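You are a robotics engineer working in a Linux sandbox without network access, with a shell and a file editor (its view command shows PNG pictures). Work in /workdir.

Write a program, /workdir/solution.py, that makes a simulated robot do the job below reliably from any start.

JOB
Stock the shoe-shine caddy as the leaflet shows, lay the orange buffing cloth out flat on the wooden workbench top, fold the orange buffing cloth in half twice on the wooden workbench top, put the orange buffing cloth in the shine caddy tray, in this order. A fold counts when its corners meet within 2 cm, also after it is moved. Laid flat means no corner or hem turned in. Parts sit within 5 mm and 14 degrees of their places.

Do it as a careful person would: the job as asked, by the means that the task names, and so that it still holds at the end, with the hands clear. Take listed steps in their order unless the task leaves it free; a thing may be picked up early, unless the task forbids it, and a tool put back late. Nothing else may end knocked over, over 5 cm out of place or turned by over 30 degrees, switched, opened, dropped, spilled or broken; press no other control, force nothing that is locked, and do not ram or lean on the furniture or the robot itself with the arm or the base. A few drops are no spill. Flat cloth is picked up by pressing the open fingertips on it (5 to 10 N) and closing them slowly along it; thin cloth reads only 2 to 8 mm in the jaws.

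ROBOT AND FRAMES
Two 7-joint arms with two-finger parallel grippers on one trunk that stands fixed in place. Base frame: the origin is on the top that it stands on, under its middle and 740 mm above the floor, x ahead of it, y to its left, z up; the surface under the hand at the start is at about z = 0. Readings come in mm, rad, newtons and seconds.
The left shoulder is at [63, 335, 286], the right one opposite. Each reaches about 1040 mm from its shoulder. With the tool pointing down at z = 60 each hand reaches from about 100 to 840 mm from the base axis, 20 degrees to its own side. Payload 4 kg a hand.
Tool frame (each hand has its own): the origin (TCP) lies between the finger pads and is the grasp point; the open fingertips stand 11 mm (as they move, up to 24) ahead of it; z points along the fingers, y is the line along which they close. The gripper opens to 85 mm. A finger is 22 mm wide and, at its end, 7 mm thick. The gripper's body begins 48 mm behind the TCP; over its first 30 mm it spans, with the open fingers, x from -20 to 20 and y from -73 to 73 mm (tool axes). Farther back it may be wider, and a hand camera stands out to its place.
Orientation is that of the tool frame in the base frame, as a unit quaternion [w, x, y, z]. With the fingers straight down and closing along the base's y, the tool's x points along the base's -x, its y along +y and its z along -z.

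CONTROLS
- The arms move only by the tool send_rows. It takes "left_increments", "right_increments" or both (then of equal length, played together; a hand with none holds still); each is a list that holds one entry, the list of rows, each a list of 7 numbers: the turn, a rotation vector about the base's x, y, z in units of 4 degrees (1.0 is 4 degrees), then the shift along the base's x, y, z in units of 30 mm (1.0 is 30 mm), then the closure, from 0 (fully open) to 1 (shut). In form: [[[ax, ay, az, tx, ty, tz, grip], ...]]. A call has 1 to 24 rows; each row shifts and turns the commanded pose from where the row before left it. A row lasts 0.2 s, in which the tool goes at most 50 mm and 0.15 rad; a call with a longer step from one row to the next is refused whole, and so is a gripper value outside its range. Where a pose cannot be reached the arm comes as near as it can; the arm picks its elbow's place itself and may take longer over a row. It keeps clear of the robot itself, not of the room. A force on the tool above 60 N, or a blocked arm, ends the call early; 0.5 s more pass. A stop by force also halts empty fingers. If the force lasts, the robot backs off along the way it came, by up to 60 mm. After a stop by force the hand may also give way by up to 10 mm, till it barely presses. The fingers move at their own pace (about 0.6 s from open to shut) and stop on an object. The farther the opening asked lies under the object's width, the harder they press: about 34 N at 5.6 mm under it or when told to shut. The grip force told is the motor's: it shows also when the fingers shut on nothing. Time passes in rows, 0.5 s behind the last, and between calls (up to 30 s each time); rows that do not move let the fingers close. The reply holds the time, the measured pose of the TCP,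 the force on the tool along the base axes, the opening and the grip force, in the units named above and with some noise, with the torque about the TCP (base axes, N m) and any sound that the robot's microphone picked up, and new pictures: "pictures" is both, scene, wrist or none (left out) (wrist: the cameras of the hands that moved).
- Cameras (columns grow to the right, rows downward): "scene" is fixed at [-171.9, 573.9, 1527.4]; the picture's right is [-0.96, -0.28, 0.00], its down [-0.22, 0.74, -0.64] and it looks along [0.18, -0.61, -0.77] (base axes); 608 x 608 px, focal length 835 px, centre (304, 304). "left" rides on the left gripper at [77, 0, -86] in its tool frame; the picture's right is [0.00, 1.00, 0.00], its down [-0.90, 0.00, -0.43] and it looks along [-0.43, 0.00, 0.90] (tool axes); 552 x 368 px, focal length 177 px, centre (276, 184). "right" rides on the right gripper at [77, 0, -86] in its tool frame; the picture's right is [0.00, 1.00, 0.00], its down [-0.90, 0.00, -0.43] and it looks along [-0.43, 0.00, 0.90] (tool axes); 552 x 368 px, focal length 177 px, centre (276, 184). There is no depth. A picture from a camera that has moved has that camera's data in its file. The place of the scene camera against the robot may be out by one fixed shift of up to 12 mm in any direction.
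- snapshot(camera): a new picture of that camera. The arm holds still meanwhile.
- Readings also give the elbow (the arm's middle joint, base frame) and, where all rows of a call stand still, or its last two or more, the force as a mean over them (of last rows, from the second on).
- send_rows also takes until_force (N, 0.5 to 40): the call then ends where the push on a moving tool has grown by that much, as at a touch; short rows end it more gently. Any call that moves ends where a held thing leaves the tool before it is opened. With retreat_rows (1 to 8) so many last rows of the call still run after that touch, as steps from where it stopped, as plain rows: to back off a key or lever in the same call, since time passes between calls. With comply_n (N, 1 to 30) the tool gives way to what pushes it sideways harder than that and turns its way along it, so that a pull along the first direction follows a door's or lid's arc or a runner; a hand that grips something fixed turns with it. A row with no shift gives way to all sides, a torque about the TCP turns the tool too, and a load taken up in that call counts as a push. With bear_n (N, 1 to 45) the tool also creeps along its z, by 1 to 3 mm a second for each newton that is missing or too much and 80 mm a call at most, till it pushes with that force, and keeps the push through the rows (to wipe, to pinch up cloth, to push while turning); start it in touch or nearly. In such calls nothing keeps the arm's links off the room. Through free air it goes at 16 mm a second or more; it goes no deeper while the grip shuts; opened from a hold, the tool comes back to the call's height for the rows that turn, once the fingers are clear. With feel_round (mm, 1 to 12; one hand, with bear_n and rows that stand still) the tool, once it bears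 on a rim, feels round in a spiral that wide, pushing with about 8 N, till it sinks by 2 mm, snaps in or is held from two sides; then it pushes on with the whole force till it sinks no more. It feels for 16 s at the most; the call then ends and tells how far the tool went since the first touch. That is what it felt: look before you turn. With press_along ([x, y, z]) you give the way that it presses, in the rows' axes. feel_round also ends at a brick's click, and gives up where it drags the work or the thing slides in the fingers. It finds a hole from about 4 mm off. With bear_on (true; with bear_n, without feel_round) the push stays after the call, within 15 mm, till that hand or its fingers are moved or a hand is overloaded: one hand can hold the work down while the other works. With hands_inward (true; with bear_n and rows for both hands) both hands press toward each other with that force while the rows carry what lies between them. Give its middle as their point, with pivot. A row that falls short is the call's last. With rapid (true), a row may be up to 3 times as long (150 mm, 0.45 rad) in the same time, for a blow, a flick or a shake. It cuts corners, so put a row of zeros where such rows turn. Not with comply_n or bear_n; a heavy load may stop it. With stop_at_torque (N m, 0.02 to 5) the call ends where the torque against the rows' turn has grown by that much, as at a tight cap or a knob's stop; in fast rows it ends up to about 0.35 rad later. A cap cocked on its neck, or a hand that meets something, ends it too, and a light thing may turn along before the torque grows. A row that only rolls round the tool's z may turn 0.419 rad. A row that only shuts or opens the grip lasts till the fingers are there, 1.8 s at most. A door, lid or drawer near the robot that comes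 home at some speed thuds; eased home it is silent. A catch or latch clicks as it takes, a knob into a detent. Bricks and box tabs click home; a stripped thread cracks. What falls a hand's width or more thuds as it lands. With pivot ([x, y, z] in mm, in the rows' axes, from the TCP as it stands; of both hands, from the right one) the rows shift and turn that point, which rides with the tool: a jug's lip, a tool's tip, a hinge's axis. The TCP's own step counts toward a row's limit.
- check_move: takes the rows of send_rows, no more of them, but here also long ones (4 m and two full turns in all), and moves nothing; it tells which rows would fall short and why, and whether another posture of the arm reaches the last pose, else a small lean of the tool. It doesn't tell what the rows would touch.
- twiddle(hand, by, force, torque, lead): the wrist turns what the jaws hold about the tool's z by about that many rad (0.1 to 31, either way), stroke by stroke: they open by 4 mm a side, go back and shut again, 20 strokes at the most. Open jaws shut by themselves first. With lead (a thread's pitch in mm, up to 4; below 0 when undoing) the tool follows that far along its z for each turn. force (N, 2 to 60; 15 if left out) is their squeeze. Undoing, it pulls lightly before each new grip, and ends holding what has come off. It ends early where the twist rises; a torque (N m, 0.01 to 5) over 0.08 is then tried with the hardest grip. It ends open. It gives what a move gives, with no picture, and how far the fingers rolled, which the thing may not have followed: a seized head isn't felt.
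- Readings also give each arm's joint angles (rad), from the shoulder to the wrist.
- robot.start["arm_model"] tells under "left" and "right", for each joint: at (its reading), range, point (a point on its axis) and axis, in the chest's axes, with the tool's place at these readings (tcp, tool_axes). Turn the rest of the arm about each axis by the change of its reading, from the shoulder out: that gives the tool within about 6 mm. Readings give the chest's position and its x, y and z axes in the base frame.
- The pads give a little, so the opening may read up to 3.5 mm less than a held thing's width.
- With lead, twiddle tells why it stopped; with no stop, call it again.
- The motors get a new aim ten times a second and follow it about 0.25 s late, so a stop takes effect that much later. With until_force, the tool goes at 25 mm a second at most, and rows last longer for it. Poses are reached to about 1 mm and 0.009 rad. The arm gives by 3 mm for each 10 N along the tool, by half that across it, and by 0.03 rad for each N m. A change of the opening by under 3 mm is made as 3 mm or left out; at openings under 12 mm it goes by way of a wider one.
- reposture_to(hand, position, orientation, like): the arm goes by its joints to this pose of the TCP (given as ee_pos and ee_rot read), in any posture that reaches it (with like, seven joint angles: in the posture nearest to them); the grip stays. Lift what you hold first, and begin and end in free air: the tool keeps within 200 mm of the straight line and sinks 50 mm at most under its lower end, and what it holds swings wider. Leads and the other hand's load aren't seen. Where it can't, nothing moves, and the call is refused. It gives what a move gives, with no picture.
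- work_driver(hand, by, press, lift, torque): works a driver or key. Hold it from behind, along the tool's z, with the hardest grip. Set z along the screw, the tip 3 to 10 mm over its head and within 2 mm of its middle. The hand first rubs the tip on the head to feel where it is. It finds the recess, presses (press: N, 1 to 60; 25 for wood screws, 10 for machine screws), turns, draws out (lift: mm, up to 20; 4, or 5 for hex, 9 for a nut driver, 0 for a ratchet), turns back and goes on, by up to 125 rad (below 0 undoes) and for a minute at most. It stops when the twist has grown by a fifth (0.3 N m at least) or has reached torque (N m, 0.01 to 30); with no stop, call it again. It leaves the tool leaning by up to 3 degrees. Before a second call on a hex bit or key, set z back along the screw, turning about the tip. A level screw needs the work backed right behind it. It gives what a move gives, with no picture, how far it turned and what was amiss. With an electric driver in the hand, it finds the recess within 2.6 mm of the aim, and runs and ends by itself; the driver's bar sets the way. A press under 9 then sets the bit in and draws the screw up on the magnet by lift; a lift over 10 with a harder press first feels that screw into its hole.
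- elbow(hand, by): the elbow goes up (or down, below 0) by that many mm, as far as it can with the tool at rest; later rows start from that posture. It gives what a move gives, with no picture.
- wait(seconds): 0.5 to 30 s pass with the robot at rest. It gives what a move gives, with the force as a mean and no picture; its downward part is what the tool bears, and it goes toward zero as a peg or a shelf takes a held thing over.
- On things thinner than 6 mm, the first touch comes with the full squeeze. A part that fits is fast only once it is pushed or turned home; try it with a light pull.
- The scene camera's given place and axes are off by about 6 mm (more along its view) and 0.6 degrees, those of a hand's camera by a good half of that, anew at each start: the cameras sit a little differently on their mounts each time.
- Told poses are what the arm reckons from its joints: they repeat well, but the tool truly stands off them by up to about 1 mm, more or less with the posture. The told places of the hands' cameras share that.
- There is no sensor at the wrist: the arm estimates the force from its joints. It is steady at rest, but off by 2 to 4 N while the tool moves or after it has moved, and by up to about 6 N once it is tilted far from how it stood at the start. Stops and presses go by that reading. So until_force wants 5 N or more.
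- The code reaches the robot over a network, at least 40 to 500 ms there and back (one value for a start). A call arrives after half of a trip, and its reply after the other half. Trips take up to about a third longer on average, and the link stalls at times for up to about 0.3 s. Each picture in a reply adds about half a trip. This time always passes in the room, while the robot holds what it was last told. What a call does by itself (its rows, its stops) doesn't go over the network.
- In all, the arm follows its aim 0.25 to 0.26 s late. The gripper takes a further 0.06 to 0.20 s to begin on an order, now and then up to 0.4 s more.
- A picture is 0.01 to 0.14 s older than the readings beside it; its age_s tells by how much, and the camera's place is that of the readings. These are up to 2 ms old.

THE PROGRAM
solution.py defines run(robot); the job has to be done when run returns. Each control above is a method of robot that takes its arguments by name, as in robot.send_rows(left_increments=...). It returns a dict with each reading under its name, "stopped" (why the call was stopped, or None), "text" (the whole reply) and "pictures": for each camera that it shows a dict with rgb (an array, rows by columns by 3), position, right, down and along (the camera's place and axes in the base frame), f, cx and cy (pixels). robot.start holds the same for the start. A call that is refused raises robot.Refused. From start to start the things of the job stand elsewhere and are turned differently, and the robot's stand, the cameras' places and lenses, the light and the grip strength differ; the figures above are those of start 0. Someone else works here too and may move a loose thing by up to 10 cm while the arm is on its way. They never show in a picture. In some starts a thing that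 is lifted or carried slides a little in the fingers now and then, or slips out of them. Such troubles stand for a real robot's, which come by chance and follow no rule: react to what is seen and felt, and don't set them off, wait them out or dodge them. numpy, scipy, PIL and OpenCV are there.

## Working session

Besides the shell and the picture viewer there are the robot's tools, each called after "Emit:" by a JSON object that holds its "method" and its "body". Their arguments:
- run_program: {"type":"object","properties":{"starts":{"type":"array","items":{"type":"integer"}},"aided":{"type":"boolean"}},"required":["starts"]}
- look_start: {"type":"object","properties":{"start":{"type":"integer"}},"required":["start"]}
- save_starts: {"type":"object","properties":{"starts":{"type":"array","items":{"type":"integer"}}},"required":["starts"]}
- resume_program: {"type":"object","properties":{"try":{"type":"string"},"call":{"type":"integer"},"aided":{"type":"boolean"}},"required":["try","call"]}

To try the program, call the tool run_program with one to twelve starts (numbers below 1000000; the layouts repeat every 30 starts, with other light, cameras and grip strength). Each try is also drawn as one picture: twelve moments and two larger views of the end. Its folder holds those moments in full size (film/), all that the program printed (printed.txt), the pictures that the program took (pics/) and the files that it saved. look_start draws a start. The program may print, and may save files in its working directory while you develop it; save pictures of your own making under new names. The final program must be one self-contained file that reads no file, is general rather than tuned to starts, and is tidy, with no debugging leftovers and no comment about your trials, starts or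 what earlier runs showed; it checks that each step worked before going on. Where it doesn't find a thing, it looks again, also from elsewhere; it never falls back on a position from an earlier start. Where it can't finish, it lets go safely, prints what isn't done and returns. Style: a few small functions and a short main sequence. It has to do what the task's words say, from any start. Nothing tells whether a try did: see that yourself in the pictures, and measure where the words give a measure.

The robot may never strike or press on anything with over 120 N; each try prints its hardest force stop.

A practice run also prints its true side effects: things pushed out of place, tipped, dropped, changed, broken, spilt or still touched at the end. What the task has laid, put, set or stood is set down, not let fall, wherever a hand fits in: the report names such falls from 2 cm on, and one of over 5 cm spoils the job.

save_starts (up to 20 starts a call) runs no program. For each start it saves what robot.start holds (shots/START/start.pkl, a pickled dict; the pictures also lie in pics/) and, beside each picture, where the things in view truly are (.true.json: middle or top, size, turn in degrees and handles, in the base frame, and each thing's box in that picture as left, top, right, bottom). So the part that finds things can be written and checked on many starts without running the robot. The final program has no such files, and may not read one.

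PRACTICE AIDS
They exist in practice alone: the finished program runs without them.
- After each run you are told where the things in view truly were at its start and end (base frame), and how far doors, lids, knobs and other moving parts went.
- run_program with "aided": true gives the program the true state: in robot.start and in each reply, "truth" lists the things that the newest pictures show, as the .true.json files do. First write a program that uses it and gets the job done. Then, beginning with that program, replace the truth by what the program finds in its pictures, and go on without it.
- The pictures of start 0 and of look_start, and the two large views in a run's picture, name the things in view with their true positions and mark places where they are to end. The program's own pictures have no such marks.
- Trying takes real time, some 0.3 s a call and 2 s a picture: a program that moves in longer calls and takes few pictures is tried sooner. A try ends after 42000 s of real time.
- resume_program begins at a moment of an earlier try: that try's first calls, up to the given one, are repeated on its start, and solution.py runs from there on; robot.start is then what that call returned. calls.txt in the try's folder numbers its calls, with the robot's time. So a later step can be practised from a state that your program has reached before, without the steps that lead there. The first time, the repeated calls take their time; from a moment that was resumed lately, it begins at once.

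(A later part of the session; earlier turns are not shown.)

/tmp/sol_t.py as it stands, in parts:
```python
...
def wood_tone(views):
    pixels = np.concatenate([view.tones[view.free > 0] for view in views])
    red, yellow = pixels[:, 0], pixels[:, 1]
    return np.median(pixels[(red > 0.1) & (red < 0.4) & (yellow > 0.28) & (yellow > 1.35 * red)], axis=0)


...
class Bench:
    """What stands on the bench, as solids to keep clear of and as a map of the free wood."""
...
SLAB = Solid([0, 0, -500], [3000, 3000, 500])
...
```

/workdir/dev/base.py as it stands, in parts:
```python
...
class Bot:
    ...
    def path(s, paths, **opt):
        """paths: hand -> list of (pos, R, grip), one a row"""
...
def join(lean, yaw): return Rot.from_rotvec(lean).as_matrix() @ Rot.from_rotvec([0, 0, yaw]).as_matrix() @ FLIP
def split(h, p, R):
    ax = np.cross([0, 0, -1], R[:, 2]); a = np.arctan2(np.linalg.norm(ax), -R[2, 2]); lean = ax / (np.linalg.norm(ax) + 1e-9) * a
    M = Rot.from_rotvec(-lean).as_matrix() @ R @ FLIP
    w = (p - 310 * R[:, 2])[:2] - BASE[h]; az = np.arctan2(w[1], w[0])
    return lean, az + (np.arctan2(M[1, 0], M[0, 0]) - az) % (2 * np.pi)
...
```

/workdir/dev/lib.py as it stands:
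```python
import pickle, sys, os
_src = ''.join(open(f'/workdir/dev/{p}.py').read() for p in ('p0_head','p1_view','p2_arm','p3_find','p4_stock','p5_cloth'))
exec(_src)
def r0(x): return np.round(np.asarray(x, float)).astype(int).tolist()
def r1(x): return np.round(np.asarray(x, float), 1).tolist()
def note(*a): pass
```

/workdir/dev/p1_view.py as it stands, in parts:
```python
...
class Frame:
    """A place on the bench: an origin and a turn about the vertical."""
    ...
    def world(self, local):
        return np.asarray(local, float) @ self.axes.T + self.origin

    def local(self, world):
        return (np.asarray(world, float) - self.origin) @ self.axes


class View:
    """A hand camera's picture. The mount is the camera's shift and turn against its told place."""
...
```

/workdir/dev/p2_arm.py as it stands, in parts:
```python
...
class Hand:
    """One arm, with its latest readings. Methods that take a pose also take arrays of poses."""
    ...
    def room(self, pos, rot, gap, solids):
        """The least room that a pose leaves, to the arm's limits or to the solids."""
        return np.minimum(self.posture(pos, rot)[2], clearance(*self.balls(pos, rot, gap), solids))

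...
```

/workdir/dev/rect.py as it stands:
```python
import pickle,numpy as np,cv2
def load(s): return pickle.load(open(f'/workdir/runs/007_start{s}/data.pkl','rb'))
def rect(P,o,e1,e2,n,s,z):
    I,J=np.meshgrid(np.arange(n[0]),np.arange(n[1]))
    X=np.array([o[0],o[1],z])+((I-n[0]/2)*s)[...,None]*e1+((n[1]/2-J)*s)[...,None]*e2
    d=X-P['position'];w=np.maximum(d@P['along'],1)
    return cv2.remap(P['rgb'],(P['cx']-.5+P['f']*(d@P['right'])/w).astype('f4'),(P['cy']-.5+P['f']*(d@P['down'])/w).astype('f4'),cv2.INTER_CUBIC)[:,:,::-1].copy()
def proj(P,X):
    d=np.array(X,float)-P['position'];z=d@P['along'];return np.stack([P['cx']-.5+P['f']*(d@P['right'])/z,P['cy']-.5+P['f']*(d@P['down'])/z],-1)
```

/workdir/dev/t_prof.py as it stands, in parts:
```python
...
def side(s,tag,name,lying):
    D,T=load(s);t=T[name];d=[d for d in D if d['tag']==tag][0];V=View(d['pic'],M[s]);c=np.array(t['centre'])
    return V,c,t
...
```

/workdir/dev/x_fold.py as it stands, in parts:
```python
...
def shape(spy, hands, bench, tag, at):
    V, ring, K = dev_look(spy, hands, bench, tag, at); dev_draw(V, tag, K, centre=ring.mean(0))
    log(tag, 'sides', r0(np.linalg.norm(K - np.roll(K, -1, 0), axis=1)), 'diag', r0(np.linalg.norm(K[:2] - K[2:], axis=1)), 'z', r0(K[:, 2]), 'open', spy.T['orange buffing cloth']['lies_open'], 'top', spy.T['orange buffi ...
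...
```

View /workdir/view/a.jpg

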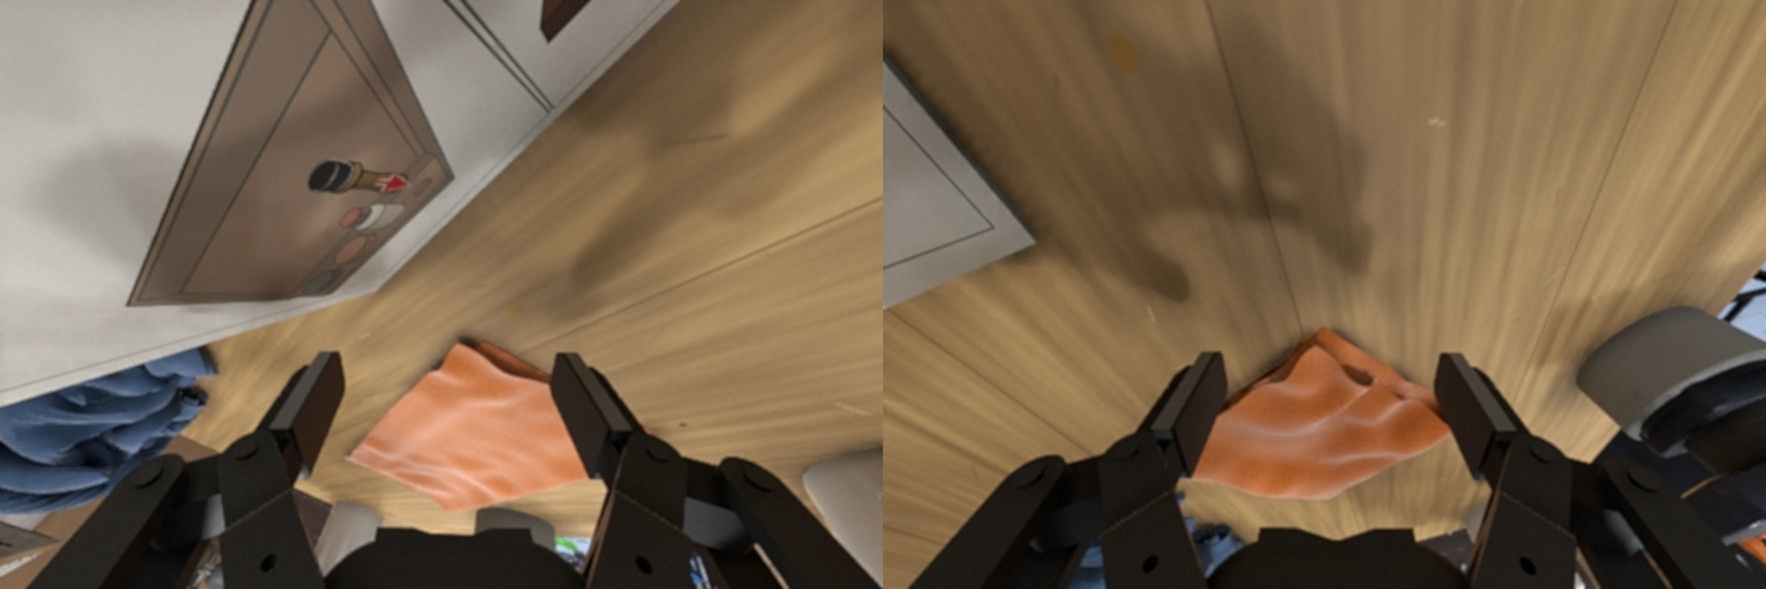

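```bash
cd /workdir; ls -l --time-style=full-iso runs/039_start3/top_0[1-4]* runs/039_start3/top_15* runs/039_start*/log.txt | awk '{print $7,$9}' | cut -c1-8,19-; python3 - <<'PY'
import collections,glob
T=collections.Counter();N=collections.Counter()
for f in glob.glob('/workdir/runs/039_*/moves.txt'):
    t0=0
    for l in open(f):
        p=l.split()
        if p and p[0].isdigit():
            t=float(p[1]);k=p[2]+' '+p[3];T[k]+=t-t0;N[k]+=1;t0=t
for k,v in T.most_common(16): print(k,round(v/12),round(N[k]/12,1),round(v/N[k],1))
PY
sed -n 190,215p dev/p3_find.py; grep -n "" runs/039_start3/moves.txt | sed -n 205,232p | cut -c1-215 | sed 's/ q\[[^]]*\]//g'
```

```text
04:14:02 runs/039_start0/log.txt
04:11:02 runs/039_start1/log.txt
04:08:17 runs/039_start14/log.txt
04:15:06 runs/039_start16/log.txt
04:14:08 runs/039_start18/log.txt
04:17:44 runs/039_start19/log.txt
04:16:56 runs/039_start20/log.txt
04:23:23 runs/039_start23/log.txt
04:10:28 runs/039_start26/log.txt
03:53:53 runs/039_start3/log.txt
03:08:33 runs/039_start3/top_01flat.png
03:12:00 runs/039_start3/top_02flat.png
03:17:35 runs/039_start3/top_03flat.png
03:22:07 runs/039_start3/top_04flat.png
03:53:53 runs/039_start3/top_15f3.png
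04:09:59 runs/039_start5/log.txt
04:22:37 runs/039_start8/log.txt
lay_down<flatten send 272 93.6 2.9
swing<stand_by repo 253 39.0 6.5
swing<get_ready repo 195 34.3 5.7
let_go<lay_down send 142 62.7 2.3
pinch_up<flatten send 119 32.2 3.7
swing<find_cloth repo 115 25.0 4.6
press_on<pinch_up send 86 49.2 1.7
tauten<lay_down send 26 10.4 2.5
travel<look_from send 22 11.0 2.0
swing<travel repo 19 4.0 4.8
tug<flatten send 4 2.0 1.9
press_on<tug send 3 2.0 1.7
swing<stand_by send 2 0.7 3.0
travel<peek send 1 0.3 4.2
survey<run send 1 1.0 1.3
lay_down<put_in_tray send 1 0.5 2.4
        self.standing = self.fixed + [plate]
        self.solids = self.standing + [part.solid() for part in parts]
        filled = [Solid(leaflet.origin, [210, 96, 10], leaflet.axes)] + self.solids
        free = self.top & (np.min([solid.distance(PLAN.points) for solid in filled], axis=0) > 0)
        self.headroom = np.min([solid.distance(PLAN.points + 60 * UP) for solid in self.solids], axis=0).astype(np.float32)
        self.clear = (ndimage.distance_transform_edt(free) - ndimage.distance_transform_edt(~free)).astype(np.float32) * PLAN.cell


# ---------------------------------------------------------------- the parts

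class Kind:
    """A part that is round about its axis.

    Its profile and the rings that show on it are (height, radius) pairs; so is its mark, a patch of these colours.
    A flat part is known by the light ring printed on its lid, a long one by its outline.
    """

    def __init__(self, name, well, profile, rings, mark, colours, grip):
        self.name, self.well, self.rings, self.mark, self.colours, self.grip = name, well, rings, mark, colours, grip
        self.heights, self.radii = np.array(profile, float).T
        self.length, self.width = self.heights[-1], 2 * self.radii.max()
        self.flat = self.length < self.width

    def radius(self, height):
        return np.interp(height, self.heights, self.radii, -1, -1)

205:189 544.7 lay_down<flatten send   l[-10.2, -137.5, 322.0] F[4, -4, -1] g2.1 r[178.1, -317.4, 321.7] F[-2, 2, -1] g3.1
206:190 546.4 lay_down<flatten send   l[28.1, -97.7, 288.8] F[4, -4, -1] g2.1 r[216.7, -284.4, 288.8] F[-4, 2, -1] g2.7
207:191 551.6 lay_down<flatten send   l[237.0, 109.2, 34.6] F[0, -4, 9] g2.1 r[420.8, -71.7, 34.9] F[-4, 1, 6] g2.7
208:192 553.0 let_go<lay_down send {'bear_n': 6}  l[237.4, 109.2, 35.1] F[1, -4, 7] g2.1 r[420.8, -71.6, 34.9] F[-3, 1, 6] g2.7
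209:193 560.9 let_go<lay_down send {'bear_n': 6}  l[236.8, 111.5, 23.7] F[-1, 1, 5] g44.3 r[421.9, -73.7, 23.5] F[0, 0, 4] g45.6
210:194 562.3 let_go<lay_down send   l[236.1, 112.1, 61.8] F[0, 0, -2] g44.1 r[420.7, -73.2, 61.7] F[0, -1, -2] g44.3
211:195 564.2 let_go<lay_down send   l[236.3, 111.8, 310.4] F[0, 0, -1] g44.1 r[420.6, -73.0, 310.0] F[-1, 0, -1] g44.3
212:196 569.5 swing<stand_by repo   l[290.4, 270.2, 390.0] F[-1, -2, -2] g44.1
213:197 572.0 swing<find_cloth repo   r[221.1, -88.9, 440.1] F[0, -1, -2] g44.3
214:198 572.0 look<find_cloth snap {'camera': 'right'} 
215:199 573.4 swing<find_cloth repo   r[274.6, -40.6, 439.8] F[-2, -3, -2] g44.3
216:200 573.4 look<find_cloth snap {'camera': 'right'} 
217:# 8 flat t573 share 0.65 | open 0.66 top 33 [144, 286, 221, 294] 
218:201 580.9 swing<stand_by repo   r[290.0, -480.4, 389.7] F[1, 0, 0] g44.3
219:202 584.5 swing<get_ready repo   l[121.6, -55.0, 334.1] F[0, -1, -1] g44.1
220:203 590.6 swing<get_ready repo   r[326.0, -179.9, 333.9] F[1, -2, -2] g44.3
221:204 590.6 can_move<get_ready chec  
222:205 592.4 press_on<pinch_up send   l[123.2, -54.8, 102.1] F[0, -1, 0] g44.1 r[327.1, -180.6, 103.4] F[0, 0, 0] g44.3
223:206 593.8 press_on<pinch_up send   l[121.5, -55.5, 29.2] F[0, -1, 0] g44.1 r[326.3, -181.0, 27.9] F[0, -2, 0] g44.3
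224:207 595.1 press_on<pinch_up send {'bear_n': 8}  l[121.5, -55.6, 23.4] F[1, -1, 10] g44.7 r[326.8, -180.9, 23.4] F[-1, -2, 8] g44.7
225:208 602.3 pinch_up<flatten send {'bear_n': 8}  l[122.8, -56.3, 25.8] F[2, -3, 7] g5.2 r[326.8, -179.9, 25.6] F[-1, 0, 8] g5.2
226:209 603.7 pinch_up<flatten send   l[121.3, -53.5, 35.3] F[3, -2, -1] g2.3 r[325.4, -181.3, 34.5] F[-2, 0, -3] g2.3
227:#   carry  t604 rl lane [110, -261] 240 m 591 w 4.5 gaps [2.3, 2.3] 
228:210 608.9 lay_down<flatten send   l[182.2, 101.4, 321.9] F[0, -2, -1] g2.3 r[388.3, -17.5, 322.1] F[-1, -2, -1] g2.3
229:211 610.4 tauten<lay_down send {'until_force': 7} STOP l[179.4, 102.1, 322.2] F[4, -3, -1] g2.3 r[389.9, -18.8, 322.1] F[-3, -1, 0] g2.3 q[0.5, 0.4, -0.4, 1.4, 0.2, 1.4, -2
230:212 611.1 lay_down<flatten send   l[180.0, 102.5, 321.2] F[4, -3, -1] g2.3 r[389.6, -18.0, 321.9] F[-3, 0, 0] g2.3
231:213 612.7 lay_down<flatten send   l[180.4, 102.7, 321.4] F[4, -3, -1] g2.3 r[389.7, -18.0, 321.9] F[-3, 0, 0] g2.3
232:214 614.5 lay_down<flatten send   l[153.2, 54.1, 288.8] F[2, -2, -1] g2.3 r[360.9, -66.6, 288.9] F[-2, 2, -1] g2.3
```

```bash
cd /workdir
python3 - <<'PY'
import cv2,glob,json,numpy as np
ims=[]
for f in sorted(glob.glob('shots/*/pics/*.true.json'),key=lambda f:int(f.split('/')[1])):
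    T=json.load(open(f)); T=T if isinstance(T,list) else T.get('things',T)
    for t in T:
        if 'leaflet' in t['name'] and 'scene' in f:
            s=int(f.split('/')[1]); 
            if s==0: print(t)
            print(s,np.round(t['centre']).astype(int).tolist(),t.get('turn',t.get('yaw')),end=' | ')
            b=[v for k,v in t.items() if 'box' in k][0]; im=cv2.imread(f.replace('.true.json','.png')); l,tp,r,bt=[int(x) for x in b]
            c=im[max(tp-15,0):bt+15,max(l-15,0):r+15]
            if c.size and s<30: c=cv2.resize(c,(230,230),interpolation=cv2.INTER_CUBIC); cv2.putText(c,str(s),(2,20),0,.7,(0,255,0),2); ims.append(c)
ims+=[0*ims[0]]*(-len(ims)%8)
cv2.imwrite('view/a.jpg',np.vstack([np.hstack(ims[i:i+8]) for i in range(0,len(ims),8)]),[1,85])
PY
```

```text
{'name': 'caddy leaflet', 'centre': [479.0, -377.0, 133.0], 'size': [420.0, 193.0, 265.0], 'yaw': -105.0, 'tilt': 0, 'foot_top_z': [0.0, 265.0], 'box': [44, 206, 227, 447]}
0 [479, -377, 133] -105.0 | 1 [500, -375, 133] -94.0 | 2 [514, -210, 133] -30.0 | 3 [442, -398, 133] -90.0 | 4 [487, -371, 133] -102.0 | 5 [492, -365, 133] -79.0 | 6 [523, -228, 133] -41.0 | 7 [457, -445, 133] -93.0 | 8 [429, -290, 133] -90.0 | 9 [494, -399, 133] -85.0 | 11 [441, -433, 133] -89.0 | 12 [441, -165, 133] -46.0 | 13 [461, -346, 133] -93.0 | 14 [494, -370, 133] -85.0 | 15 [444, -335, 133] -86.0 | 16 [458, -356, 133] -102.0 | 17 [465, -317, 133] -99.0 | 18 [471, -348, 133] -101.0 | 19 [458, -284, 133] -88.0 | 20 [477, -379, 133] -73.0 | 21 [470, -405, 133] -94.0 | 22 [437, -163, 133] -50.0 | 23 [452, -405, 133] -92.0 | 24 [472, -170, 133] -47.0 | 25 [485, -408, 133] -85.0 | 26 [430, -253, 133] -93.0 | 27 [433, -347, 133] -91.0 | 28 [482, -423, 133] -108.0 | 29 [520, -208, 133] -60.0 | 40 [504, -382, 133] -105.0 |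 
```

View /workdir/view/a.jpg

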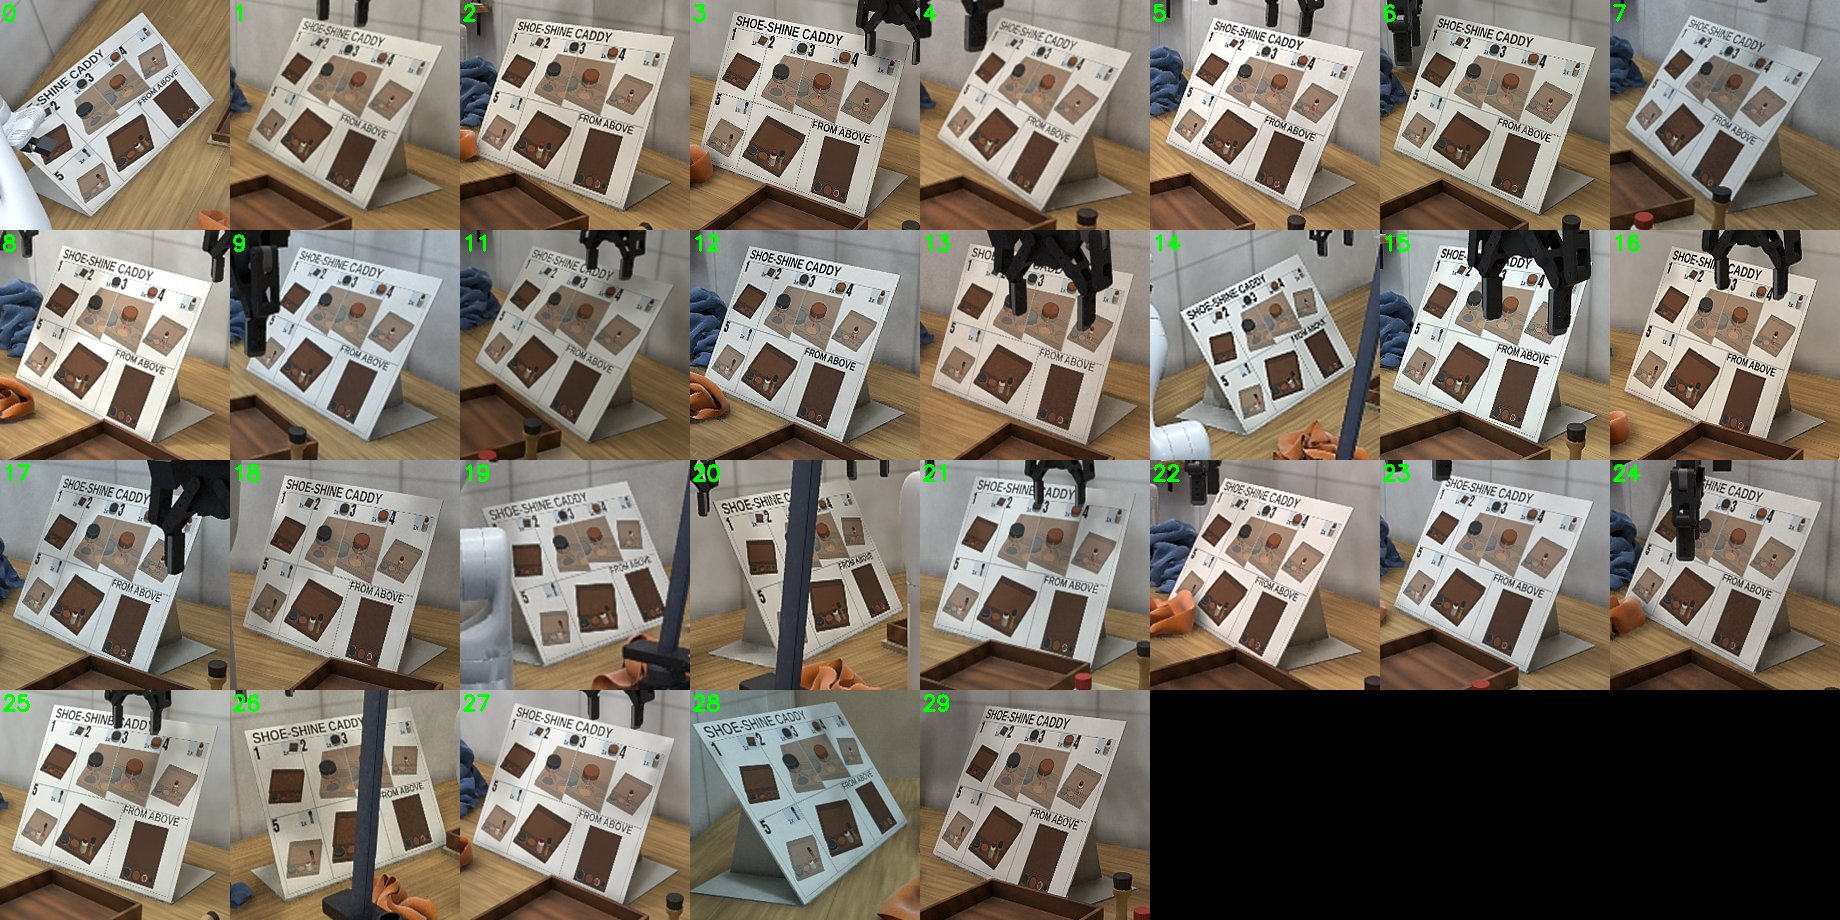

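```bash
cd /workdir
cat dev/p4_stock.py; cat dev/mock.py dev/t_mock.py
```

```text
# ---------------------------------------------------------------- stocking the caddy

SLAB = Solid([0, 0, -500], [3000, 3000, 500])
SHY = 2.5  # a part is planned to stand so far over what it is set on
SPINS = np.radians(np.arange(0, 360, 10))


def survey(hands):
    """Looks the bench over, finds what stands on it and calibrates the right hand's camera."""
    hand, solids, views = hands[1], robot_solids(hands), []
    move({hand: hand.eased(at_height(hand.pos, 400), hand.rot, solids)[:2] for hand in hands})
    stand_by(hands[0])
    for x, y, yaw in ((300, -620, 1.6), (300, -250, 3.1), (230, -100, 3.1), (480, -420, 2.4), (150, -700, 2.2), (330, 0, 3.8)):
        views.append(look_from(hand, np.array([x, y, 430.0]), yaw, solids, high=True))
        wood = wood_tone(views)
        caddy, leaflet = (find(views, wood) if len(views) > 2 else None for find in (find_caddy, find_leaflet))
        if caddy and leaflet:
            break
    else:
        raise Unfinished('the caddy and the leaflet are not both to be seen')
    solids = Bench(hands, views, wood, caddy, leaflet).solids
    near = [look_from(hand, caddy.world(place), caddy.yaw + turned, solids, high=turned > 4)
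            for place, turned in (((30, -70, 190), 4.5), ((60, -110, 160), 3.1), ((20, -130, 180), 1.8), ((170, -20, 260), 3.1))]
    hand.mount, caddy, quality = calibrate(near, caddy)
    if quality < 0.3:
        raise Unfinished('the wells of the caddy are not to be made out')
    for view in views:
        view.remount(hand.mount)
    bench = Bench(hands, views, wood, caddy, find_leaflet(views, wood) or leaflet)
    hands[0].rest = max(RESTS['left'], key=lambda place: min(hands[0].room(*hands[0].rest_pose(place), OPEN, bench.solids), 20))
    return bench


def note_parts(bench, views, near=None):
    """Brings the places of the loose parts up to date from these views. Returns the parts that are seen."""
    placed, found = [part for part in bench.parts if seated(part, bench.caddy)], []
    for kind in KINDS:
        if kind not in [part.kind for part in placed]:
            found += filter(None, [find_part(kind, views, bench, placed + found, near)])
    note('close' if near is not None else 'parts', found, views)
    bench.furnish(bench.leaflet, found + [part for part in bench.parts if part.kind not in [new.kind for new in found]])
    return found


def find_parts(hand, bench):
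    """Looks over the bench round the caddy till the places of all parts are known."""
    for place in ((190, 0), (60, 20), (330, 60), (200, 200), (-180, 120)):
        if len(bench.parts) < len(KINDS):
            note_parts(bench, [look_from(hand, bench.caddy.world([*np.add(place, (u, v)), 320]), bench.caddy.yaw + np.pi - v / 300,
                                         bench.solids, high=v > 0) for u, v in ((0, 70), (-70, -15), (0, -100))])


def locate(hand, bench, kind):
    """The part as it is seen from two sides close by, and the two views."""
    for turns in ((1.2, -1.2), (0.9, -0.6), (1.6, -1.5)):
        find_parts(hand, bench)
        middle = (bench.part(kind) or Part(kind, bench.caddy.world(kind.well), UP)).at(kind.mark[0])
        views = [look_from(hand, at_height(middle, 165), bearing(hand.shoulder - middle) + turned, bench.solids, turned > 0)
                 for turned in turns]
        bench.furnish(bench.leaflet, bench.others(kind))
        note_parts(bench, views, middle)
        if bench.part(kind):
            return bench.part(kind), views
    raise Unfinished(f'the {kind.name} is not to be seen')


def seated(part, caddy):
    off = part.foot - caddy.world(part.kind.well)
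    return np.hypot(*off[:2]) < 3.5 and abs(off[2]) < 5 and part.axis[2] > np.cos(0.17)


def grasp_on(part, spin, pitch, depth):
    """The pose that holds a part so far in from the fingertips, pitched against its axis and spun about it."""
    rot = part.axes @ pointing(spin, pitch)
    return part.at(part.kind.grip) - (tip_ahead(part.kind.width) - depth) * rot[..., 2], rot


def best_spins(hand, pos, rot, gaps, back, solids, least):
    """The indices and the merits of the best of these poses, which have to leave room also so far back."""
    room = np.min([hand.room(pos + share * back, rot, gap, solids) for gap in gaps for share in (0, 0.2, 1)], axis=0)
    merit = 30 * np.log(np.clip(room, 0.1, 4 * least) / least) + np.minimum(hand.posture(pos, rot)[2], 25) - 30 * arccos(-rot[:, 2, 2])
    return [(k, merit[k]) for k in np.argsort(-merit) if room[k] > least][:8]


def transfers_for(hand, part, goal, solids, opening):
    """The ways to take a part to its goal, best first, as (grasp, pose over the goal)."""
    kind, found = part.kind, []
    pitches = np.radians(range(-30, 31, 6) if kind.flat else range(-90, 91, 15))
    for pitch, depth in product(pitches, (7, 4.5, 2) if kind.flat else (16, 10, 5)):
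        take, give = (grasp_on(place, SPINS, pitch, depth) for place in (part, goal))
        takes = best_spins(hand, *take, (kind.width, opening), -70 * take[1][..., 2], solids, 2.5)
        gives = best_spins(hand, *give, (kind.width + 5,), 60 * UP, solids, 1.0) if takes else []
        twists = [hand.posture(*poses)[1][:, 6] for poses in (take, give)]
        found += [(a + b + 3 * min(depth, 12) - 15 * abs(pitch) - 8 * abs(twists[0][i] - twists[1][j]),
                   (SPINS[i], pitch, depth), (give[0][j], give[1][j])) for (i, a), (j, b) in product(takes, gives)]
    return [transfer[1:] for transfer in sorted(found, key=lambda transfer: -transfer[0])]


def carry_way(hand, part, take, give, solids):
    """The lowest way on which the hand and the part in it clear everything, or None."""
    held = (part.at(np.linspace(12, part.kind.length - 12, 3)) - take[0]) @ take[1]
    for up in (45, 75, 110, 150, 200):
        way = [(at_height(pos, max(take[0][2], give[0][2]) + up), rot) for pos, rot in (take, give)]
        pos, rot = poses_along(hand, way)
        if min(hand.room(pos, rot, part.kind.width, solids).min(),
               clearance(held @ rot.transpose(0, 2, 1) + pos[:, None], part.kind.width / 2, solids).min()) > 8:
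            return way + [(give[0] + 32 * UP, give[1])]
    return None


def reach_for(hand, part, goals, solids):
    """Takes the open hand before the part, so that the arm can bring it to one of the goals. Returns the plan."""
    for goal, opening in product(goals, part.kind.width + np.array([28, 10])):
        tried = 0
        for grasp, give in transfers_for(hand, part, goal, solids, opening)[:60]:
            take = grasp_on(part, *grasp)
            way = tried < 4 and carry_way(hand, part, take, give, solids)
            if way:
                tried, hand.opening = tried + 1, opening
                if (travel(hand, (take[0] - 70 * take[1][:, 2], take[1]), solids + [part.solid()], high=tried > 1)
                        and can_move(*[{hand: pose} for pose in [take] + way + [give]])):
                    note('plan', grasp, take, give, way)
                    return grasp, way, goal
    return None


def pick_up(hand, bench, part, views, grasp):
    """Looks once more and takes the part. Returns it as it sits in the tool's frame, or None."""
    view, spread = hand.look(), [2, 2, 3, 0.08, 0.08, 0.08]
    alone, quality = fit_part(part, [view], bench.caddy, spread, (6, 4, 3, 2))
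    seen = fit_part(part, views + [view], bench.caddy, spread, (5, 4, 3, 2, 2))[0]
    note('near', [alone, seen], [view], quality)
    if quality < 0.35:
        return None
    rot = turn(np.cross(part.axis, seen.axis)) @ hand.rot
    pos = seen.at(seen.kind.grip) - (tip_ahead(seen.kind.width) - grasp[2]) * rot[:, 2]
    if move({hand: (pos - 45 * rot[:, 2], rot)}, step=20) and move({hand: (pos, rot)}, step=5, until_force=10):
        grip([hand], 0)
        if abs(hand.gap - part.kind.width + 2) < 5:
            held = seen.placed(-hand.rot.T @ hand.pos, hand.rot.T)
            return Part(held.kind, held.foot * [1, 0, 1], held.axis * [1, 0, 1])
    return None


def seat(hand, bench, held, goal):
    """Sees how the part sits in the fingers, and lowers it to its goal, feeling for the well if it meets the rim."""
    view, expected = hand.look(), held.placed(hand.pos, hand.rot)
    fits = [fit_part(Part(held.kind, expected.foot - slid * UP, expected.axis), [view], bench.caddy,
                     [3, 0.3, 3, 0.01, 0.08, 0.01], (9, 6, 4, 3, 2, 2), hand.rot) for slid in (0, 5, 10)]
    part, quality = max(fits, key=lambda fit: fit[1])
    note('held', [expected, part], [view], quality)
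    part = part if quality > max(0.3, 0.15 + fit_part(expected, [view], bench.caddy, [1e-3] * 6, (2, 2, 2))[1]) else expected
    righted = turn(np.cross(part.axis, goal.axis))
    pos, rot = goal.foot - SHY * UP + righted @ (hand.pos - part.foot), righted @ hand.rot
    if not move({hand: (pos + 18 * UP, rot)}, step=10):
        return
    move({hand: (pos - UP, rot)}, step=2, until_force=6)
    note('down', hand.pos - pos)
    if hand.pos[2] > pos[2] + 6 and hand.gap > 10:
        grip([hand], 0, rows=2, bear_n=7, feel_round=4, press_along=[0, 0, -1])
        note('felt', hand.pos - pos)


def lay_bys(hand, bench, goal, solids):
    """Free places behind the caddy where a part can be put down and from which it can be taken to its goal."""
    kind, places = goal.kind, []
    for (u, z), v in product(((172, 12), (300, 0)), (-100, 0, 100)):
        for axis in [UP] if kind.flat else heading(bench.caddy.yaw + np.radians([120, 180, 240])):
            middle = bench.caddy.world([u, v, z + SHY + min(kind.width, kind.length) / 2])
            place = Part(kind, middle - kind.length / 2 * axis, axis)
            if all(part.solid().distance(middle) > 65 for part in bench.parts):
                places.append((len(transfers_for(hand, place, goal, solids, kind.width + 28)), place))
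    return [place for count, place in sorted(places, key=lambda place: -place[0])[:4] if count]


def stock(hand, bench, kind):
    """Puts a part in its well, by way of another place if need be, and goes on till it is seen to sit there."""
    well = Part(kind, bench.caddy.world(kind.well) + SHY * UP, UP)
    for _ in range(8):
        part, views = locate(hand, bench, kind)
        if seated(part, bench.caddy):
            return
        others = bench.others(kind)
        solids = [SLAB] + bench.standing + [other.solid() for other in others]
        plan = reach_for(hand, part, [well], solids) or reach_for(hand, part, lay_bys(hand, bench, well, solids), solids)
        if not plan:
            raise Unfinished(f'the hand cannot get at the {kind.name}')
        grasp, way, goal = plan
        held = pick_up(hand, bench, part, views, grasp)
        if held and move(*[{hand: pose} for pose in way], step=25):
            seat(hand, bench, held, goal)
            bench.furnish(bench.leaflet, others + [goal])
        grip([hand], max(hand.opening, kind.width + 5), rows=3)
        shift([hand], 70 * UP, step=12)
    raise Unfinished(f'the {kind.name} does not sit in its well')
# smoke test: kinematic robot, pictures = stored picture warped over the bench plane
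import sys,os,pickle,runpy,time,numpy as np,cv2
from scipy.spatial.transform import Rotation as Rot
sys.path.insert(0,'/workdir/dev');from rect import load
class Mock:
    class Refused(Exception):pass
    def __init__(s,n):
        s.start=pickle.load(open(f'/workdir/shots/{n}/start.pkl','rb'));s.D,s.T=load(n);s.start['truth']=list(s.T.values());s.S=dict(s.start);s.n=0
        s.cam={}
        for h in('left','right'):
            P=s.start['pictures'][h];R=s.rot(h);s.cam[h]={k:R.T@(P[k]-(np.array(s.S[h+'_ee_pos']) if k=='position' else 0)) for k in('position','right','down','along')}
    def rot(s,h): return Rot.from_quat(np.roll(s.S[h+'_ee_rot'],-1)).as_matrix()
    def rep(s): s.n+=1;s.S['time_s']=s.n;s.S['text']='';s.S['stopped']=None;return dict(s.S)
    def send_rows(s,**k):
        for h in('left','right'):
            if h+'_increments' not in k: continue
            rows=k[h+'_increments'][0];assert 1<=len(rows)<=24
            import json;json.dumps(k)
            for r in rows:
                r=np.array(r);assert np.linalg.norm(r[3:6])*30<=50 and np.radians(np.linalg.norm(r[:3])*4)<=.15 and 0<=r[6]<=1,r
                s.S[h+'_ee_pos']=list(s.S[h+'_ee_pos']+r[3:6]*30);s.S[h+'_ee_rot']=list(np.roll(Rot.from_matrix(Rot.from_rotvec(np.radians(r[:3]*4)).as_matrix()@s.rot(h)).as_quat(),1))
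                s.S[h+'_finger_gap']=max(85*(1-r[6]),float(os.environ.get('GAP',3)))
        return s.rep()
    def reposture_to(s,hand,position,orientation,like):
        import json;json.dumps([position,orientation,like])
        s.S[hand+'_ee_pos']=position;s.S[hand+'_ee_rot']=orientation;return s.rep()
    def wait(s,seconds): return s.rep()
    def check_move(s,**k): return {'text':'','stopped':None}
    def snapshot(s,camera):
        R=s.rot(camera);P=dict(s.start['pictures'][camera])
        for k,v in s.cam[camera].items(): P[k]=R@v+(np.array(s.S[camera+'_ee_pos']) if k=='position' else 0)
        d=min((d for d in s.D if d['side']==camera),key=lambda d:np.linalg.norm(d['pic']['position']-P['position']))['pic']
        I,J=np.meshgrid(np.arange(552),np.arange(368));ray=((I-275.5)/P['f'])[...,None]*P['right']+((J-183.5)/P['f'])[...,None]*P['down']+P['along']
        X=P['position']+ray*(-P['position'][2]/np.minimum(ray[...,2:],-1e-3))-d['position'];w=np.maximum(X@d['along'],1)
        P['rgb']=cv2.remap(d['rgb'],(275.5+d['f']*(X@d['right'])/w).astype('f4'),(183.5+d['f']*(X@d['down'])/w).astype('f4'),1,borderMode=cv2.BORDER_REPLICATE)
        return {'pictures':{camera:P},'text':'taken','stopped':None,'truth':list(s.T.values())}
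os.makedirs('/tmp/mock',exist_ok=True);os.chdir('/tmp/mock');t=time.time()
m=Mock(int(sys.argv[1]));runpy.run_path('/workdir/solution.py')['run'](m);print('calls',m.n,'cpu',round(time.time()-t))
# smoke test with a scripted cloth: python3 dev/t_mock.py START
import sys
s=open('/workdir/solution.py').read()+'''
_find=find_cloth;_n=[0];_L=[None];_let=let_go
def let_go(c,*a):
    _L[0]=c.lane;return _let(c,*a)
def _box(a,b,w):
    C=_L[0].world([[a,-w,3],[b,-w,3],[b,w,3],[a,w,3]]);return Sheet(np.concatenate([np.linspace(C[k-1],C[k],120,endpoint=False) for k in range(4)]))
def find_cloth(h,b,g):
    import time;s=_find(h,b,b.middle+[0,-100,0]);_n[0]+=1;n=_n[0];print(n,STAGE,round(time.process_time()))
    if STAGE[0]=='f1': return _box(-135,15,150)
    if STAGE[0]=='f2': return _box(-125,20,72)
    return s if n==1 else _box(-260,0,80) if n==2 else _box(-260,17,140) if n==3 else _box(-298,17,140) if n==4 else _box(-298,17,147)
def survey(hands):
    T=SPY[0].T;v=[View(d['pic'],d['pos'],d['rot'] if np.shape(d['rot'])==(3,3) else Rotation.from_quat(np.roll(d['rot'],-1)).as_matrix(),85,np.zeros(6)) for d in SPY[0].r.D if d['side']=='right']
    F=lambda t:Frame(*t['centre'][:2],np.radians(t['yaw']))
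    b=Bench(hands,v,wood_tone(v),F(T['wooden shine caddy']),F(T['caddy leaflet']))
    hands[0].rest = max(RESTS['left'], key=lambda place: min(hands[0].room(*hands[0].rest_pose(place), OPEN, b.solids), 20));print(hands[0].rest)
    return b
'''
open('/tmp/sol_t.py','w').write(s)
exec(open('/workdir/dev/mock.py').read().replace('/workdir/solution.py','/tmp/sol_t.py'))
print('\n'.join(l[:130] for l in open('/tmp/mock/log.txt').read().split('\n') if 'hang' not in l and 'laid' not in l))
```

```bash
cd /workdir; cat >> dev/lib.py <<'PY'
import glob, json
from rect import load
class Stub:
    def __init__(s, n): s.start = pickle.load(open(f'/workdir/shots/{n}/start.pkl', 'rb'))
def truth_of(n):
    T = {}
    for f in glob.glob(f'/workdir/shots/{n}/pics/*.true.json'):
        t = json.load(open(f)); T.update({x['name']: x for x in (t if isinstance(t, list) else t.get('things'))})
    return T
def frame_of(t): return Frame(*t['centre'][:2], np.radians(t['yaw']))
LAYOUT_B = (2, 6, 12, 22, 24, 29)
def bench_of(n):
    m = n if n in (1,2,3,6,12,14,16,18,20,22,23,26) else 2 if n in LAYOUT_B else 1
    D, T = load(m); hands = [Hand(Stub(n), s) for s in ('left', 'right')]
    v = [View(d['pic'], d['pos'], d['rot'] if np.shape(d['rot']) == (3, 3) else Rotation.from_quat(np.roll(d['rot'], -1)).as_matrix(), 85, np.zeros(6)) for d in D if d['side'] == 'right']
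    return hands, Bench(hands, v, wood_tone(v), frame_of(T['wooden shine caddy']), frame_of(truth_of(n)['caddy leaflet']))
PY
cat > /tmp/a.py <<'PY'
import sys; sys.path.insert(0,'/workdir/dev')
from lib import *
S=np.array([0,.5,.866]);N=np.array([0,-.866,.5]);U=np.array([1.,0,0])
G=[(u,306,a) for u in (-180,-120,-60,0,60,120,180) for a in (-45,-25,0,25,45)]+[(-210,h,a) for h in (100,170,240) for a in (45,60,75)]+[(210,h,-a) for h in (100,170,240) for a in (45,60,75)]+[(-207,300,a) for a in (45,60)]
for n in (0,1,5,7,8,20,26,28,40,2,6,12,29):
    hands,b=bench_of(n); out=[]
    for hand in hands:
      for (u,h,a),f in product(G,(1,-1)):
        z=-np.cos(np.radians(a))*S+np.sin(np.radians(a))*U; R=np.stack([np.cross(f*N,z),f*N,z],1); p=np.array([u,-96,0])+h*S
        L=b.leaflet
        if min(hand.room(L.world(p-k*z),L.axes@R,50,b.solids+[SLAB]) for k in (0,50))<6: continue
        best=None
        for ut,vt,dy in product((0,50,100,150,200),(300,370,440),(-.25,0,.25)):
            e=np.r_[b.caddy.world([ut,vt,0])[:2],b.caddy.yaw+dy]; s0=np.r_[L.origin[:2],L.yaw]
            F=[Frame(*x) for x in np.linspace(s0,e,5)]
            if hand.room(np.array([q.world(p) for q in F]),np.array([q.axes@R for q in F]),50,b.fixed+[SLAB]).min()>6: best=(ut,vt,dy)
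        if best: out.append((best[0],hand.side[0],u,h,a))
    out.sort(reverse=True); print(n,r0(b.caddy.local(b.leaflet.origin)[:2]),len(out),' '.join(f'{o[0]}:{o[1]}{o[2]},{o[3]},{o[4]}' for o in out[:14]))
PY
python3 /tmp/a.py
```

```text
0 [-158, 334] 2 50:r-180,306,-45 0:r-120,306,-45
1 [-160, 355] 6 200:l-210,240,75 200:l-210,240,75 200:l-210,240,60 200:l-210,240,60 200:l-210,170,60 150:l-210,170,45
5 [-170, 347] 20 200:r180,306,45 200:r120,306,45 200:r60,306,45 200:r0,306,45 200:r-60,306,45 200:r-210,170,60 200:l-207,300,60 200:l-207,300,60 200:l-210,240,75 200:l-210,240,60 200:l-210,240,60 200:l-210,170,60 150:l-210,240,45 150:l-210,240,45
7 [-90, 312] 23 200:r180,306,45 200:r120,306,45 200:r60,306,45 200:r0,306,45 200:r-210,170,60 200:r-210,170,60 200:r-210,170,45 200:r-210,100,45 200:l-207,300,60 200:l-207,300,60 200:l-210,240,75 200:l-210,240,75 200:l-210,240,60 200:l-210,240,60
8 [-245, 284] 26 200:r180,306,45 200:r120,306,45 200:r120,306,25 200:r120,306,25 200:r60,306,45 200:l-207,300,60 200:l-207,300,60 200:l-210,240,75 200:l-210,240,60 200:l-210,240,60 150:r180,306,25 150:r180,306,25 150:l-210,240,45 150:l-210,240,45
20 [-156, 332] 41 200:r180,306,45 200:r120,306,45 200:r120,306,25 200:r120,306,25 200:r60,306,45 200:r60,306,25 200:r60,306,25 200:r0,306,45 200:r0,306,25 200:r0,306,25 200:r-60,306,45 200:r-60,306,25 200:r-60,306,25 200:r-120,306,45
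26 [-282, 285] 25 200:r180,306,45 200:r120,306,45 200:r120,306,25 200:r120,306,25 200:l-207,300,60 200:l-207,300,60 200:l-210,240,75 200:l-210,240,60 200:l-210,240,60 150:r180,306,25 150:r180,306,25 150:l-210,240,45 150:l-210,240,45 100:r-180,306,-25
28 [-112, 337] 2 50:r-180,306,-45 0:r-120,306,-45
40 [-153, 359] 2 50:r-180,306,-45 0:r-120,306,-45
2 [-173, 320] 49 200:r60,306,45 200:r0,306,45 200:r-60,306,45 200:r-60,306,25 200:r-60,306,25 200:r-120,306,45 200:r-120,306,45 200:r-120,306,25 200:r-120,306,25 200:r-180,306,45 200:r-180,306,45 200:r-180,306,25 200:r-180,306,25 200:r-180,306,0
6 [-154, 314] 48 200:r60,306,45 200:r0,306,45 200:r-60,306,45 200:r-60,306,25 200:r-60,306,25 200:r-120,306,45 200:r-120,306,45 200:r-120,306,25 200:r-120,306,25 200:r-180,306,45 200:r-180,306,45 200:r-180,306,25 200:r-180,306,25 200:r-207,300,60
12 [-257, 301] 29 200:r60,306,45 200:r0,306,45 200:r-60,306,45 200:r-60,306,25 200:r-60,306,25 200:r-120,306,45 200:r-120,306,45 200:r-210,240,45 200:r-210,240,45 200:l-180,306,45 200:l-180,306,45 200:l-207,300,45 200:l-207,300,45 150:r120,306,45
29 [-170, 325] 0 
```

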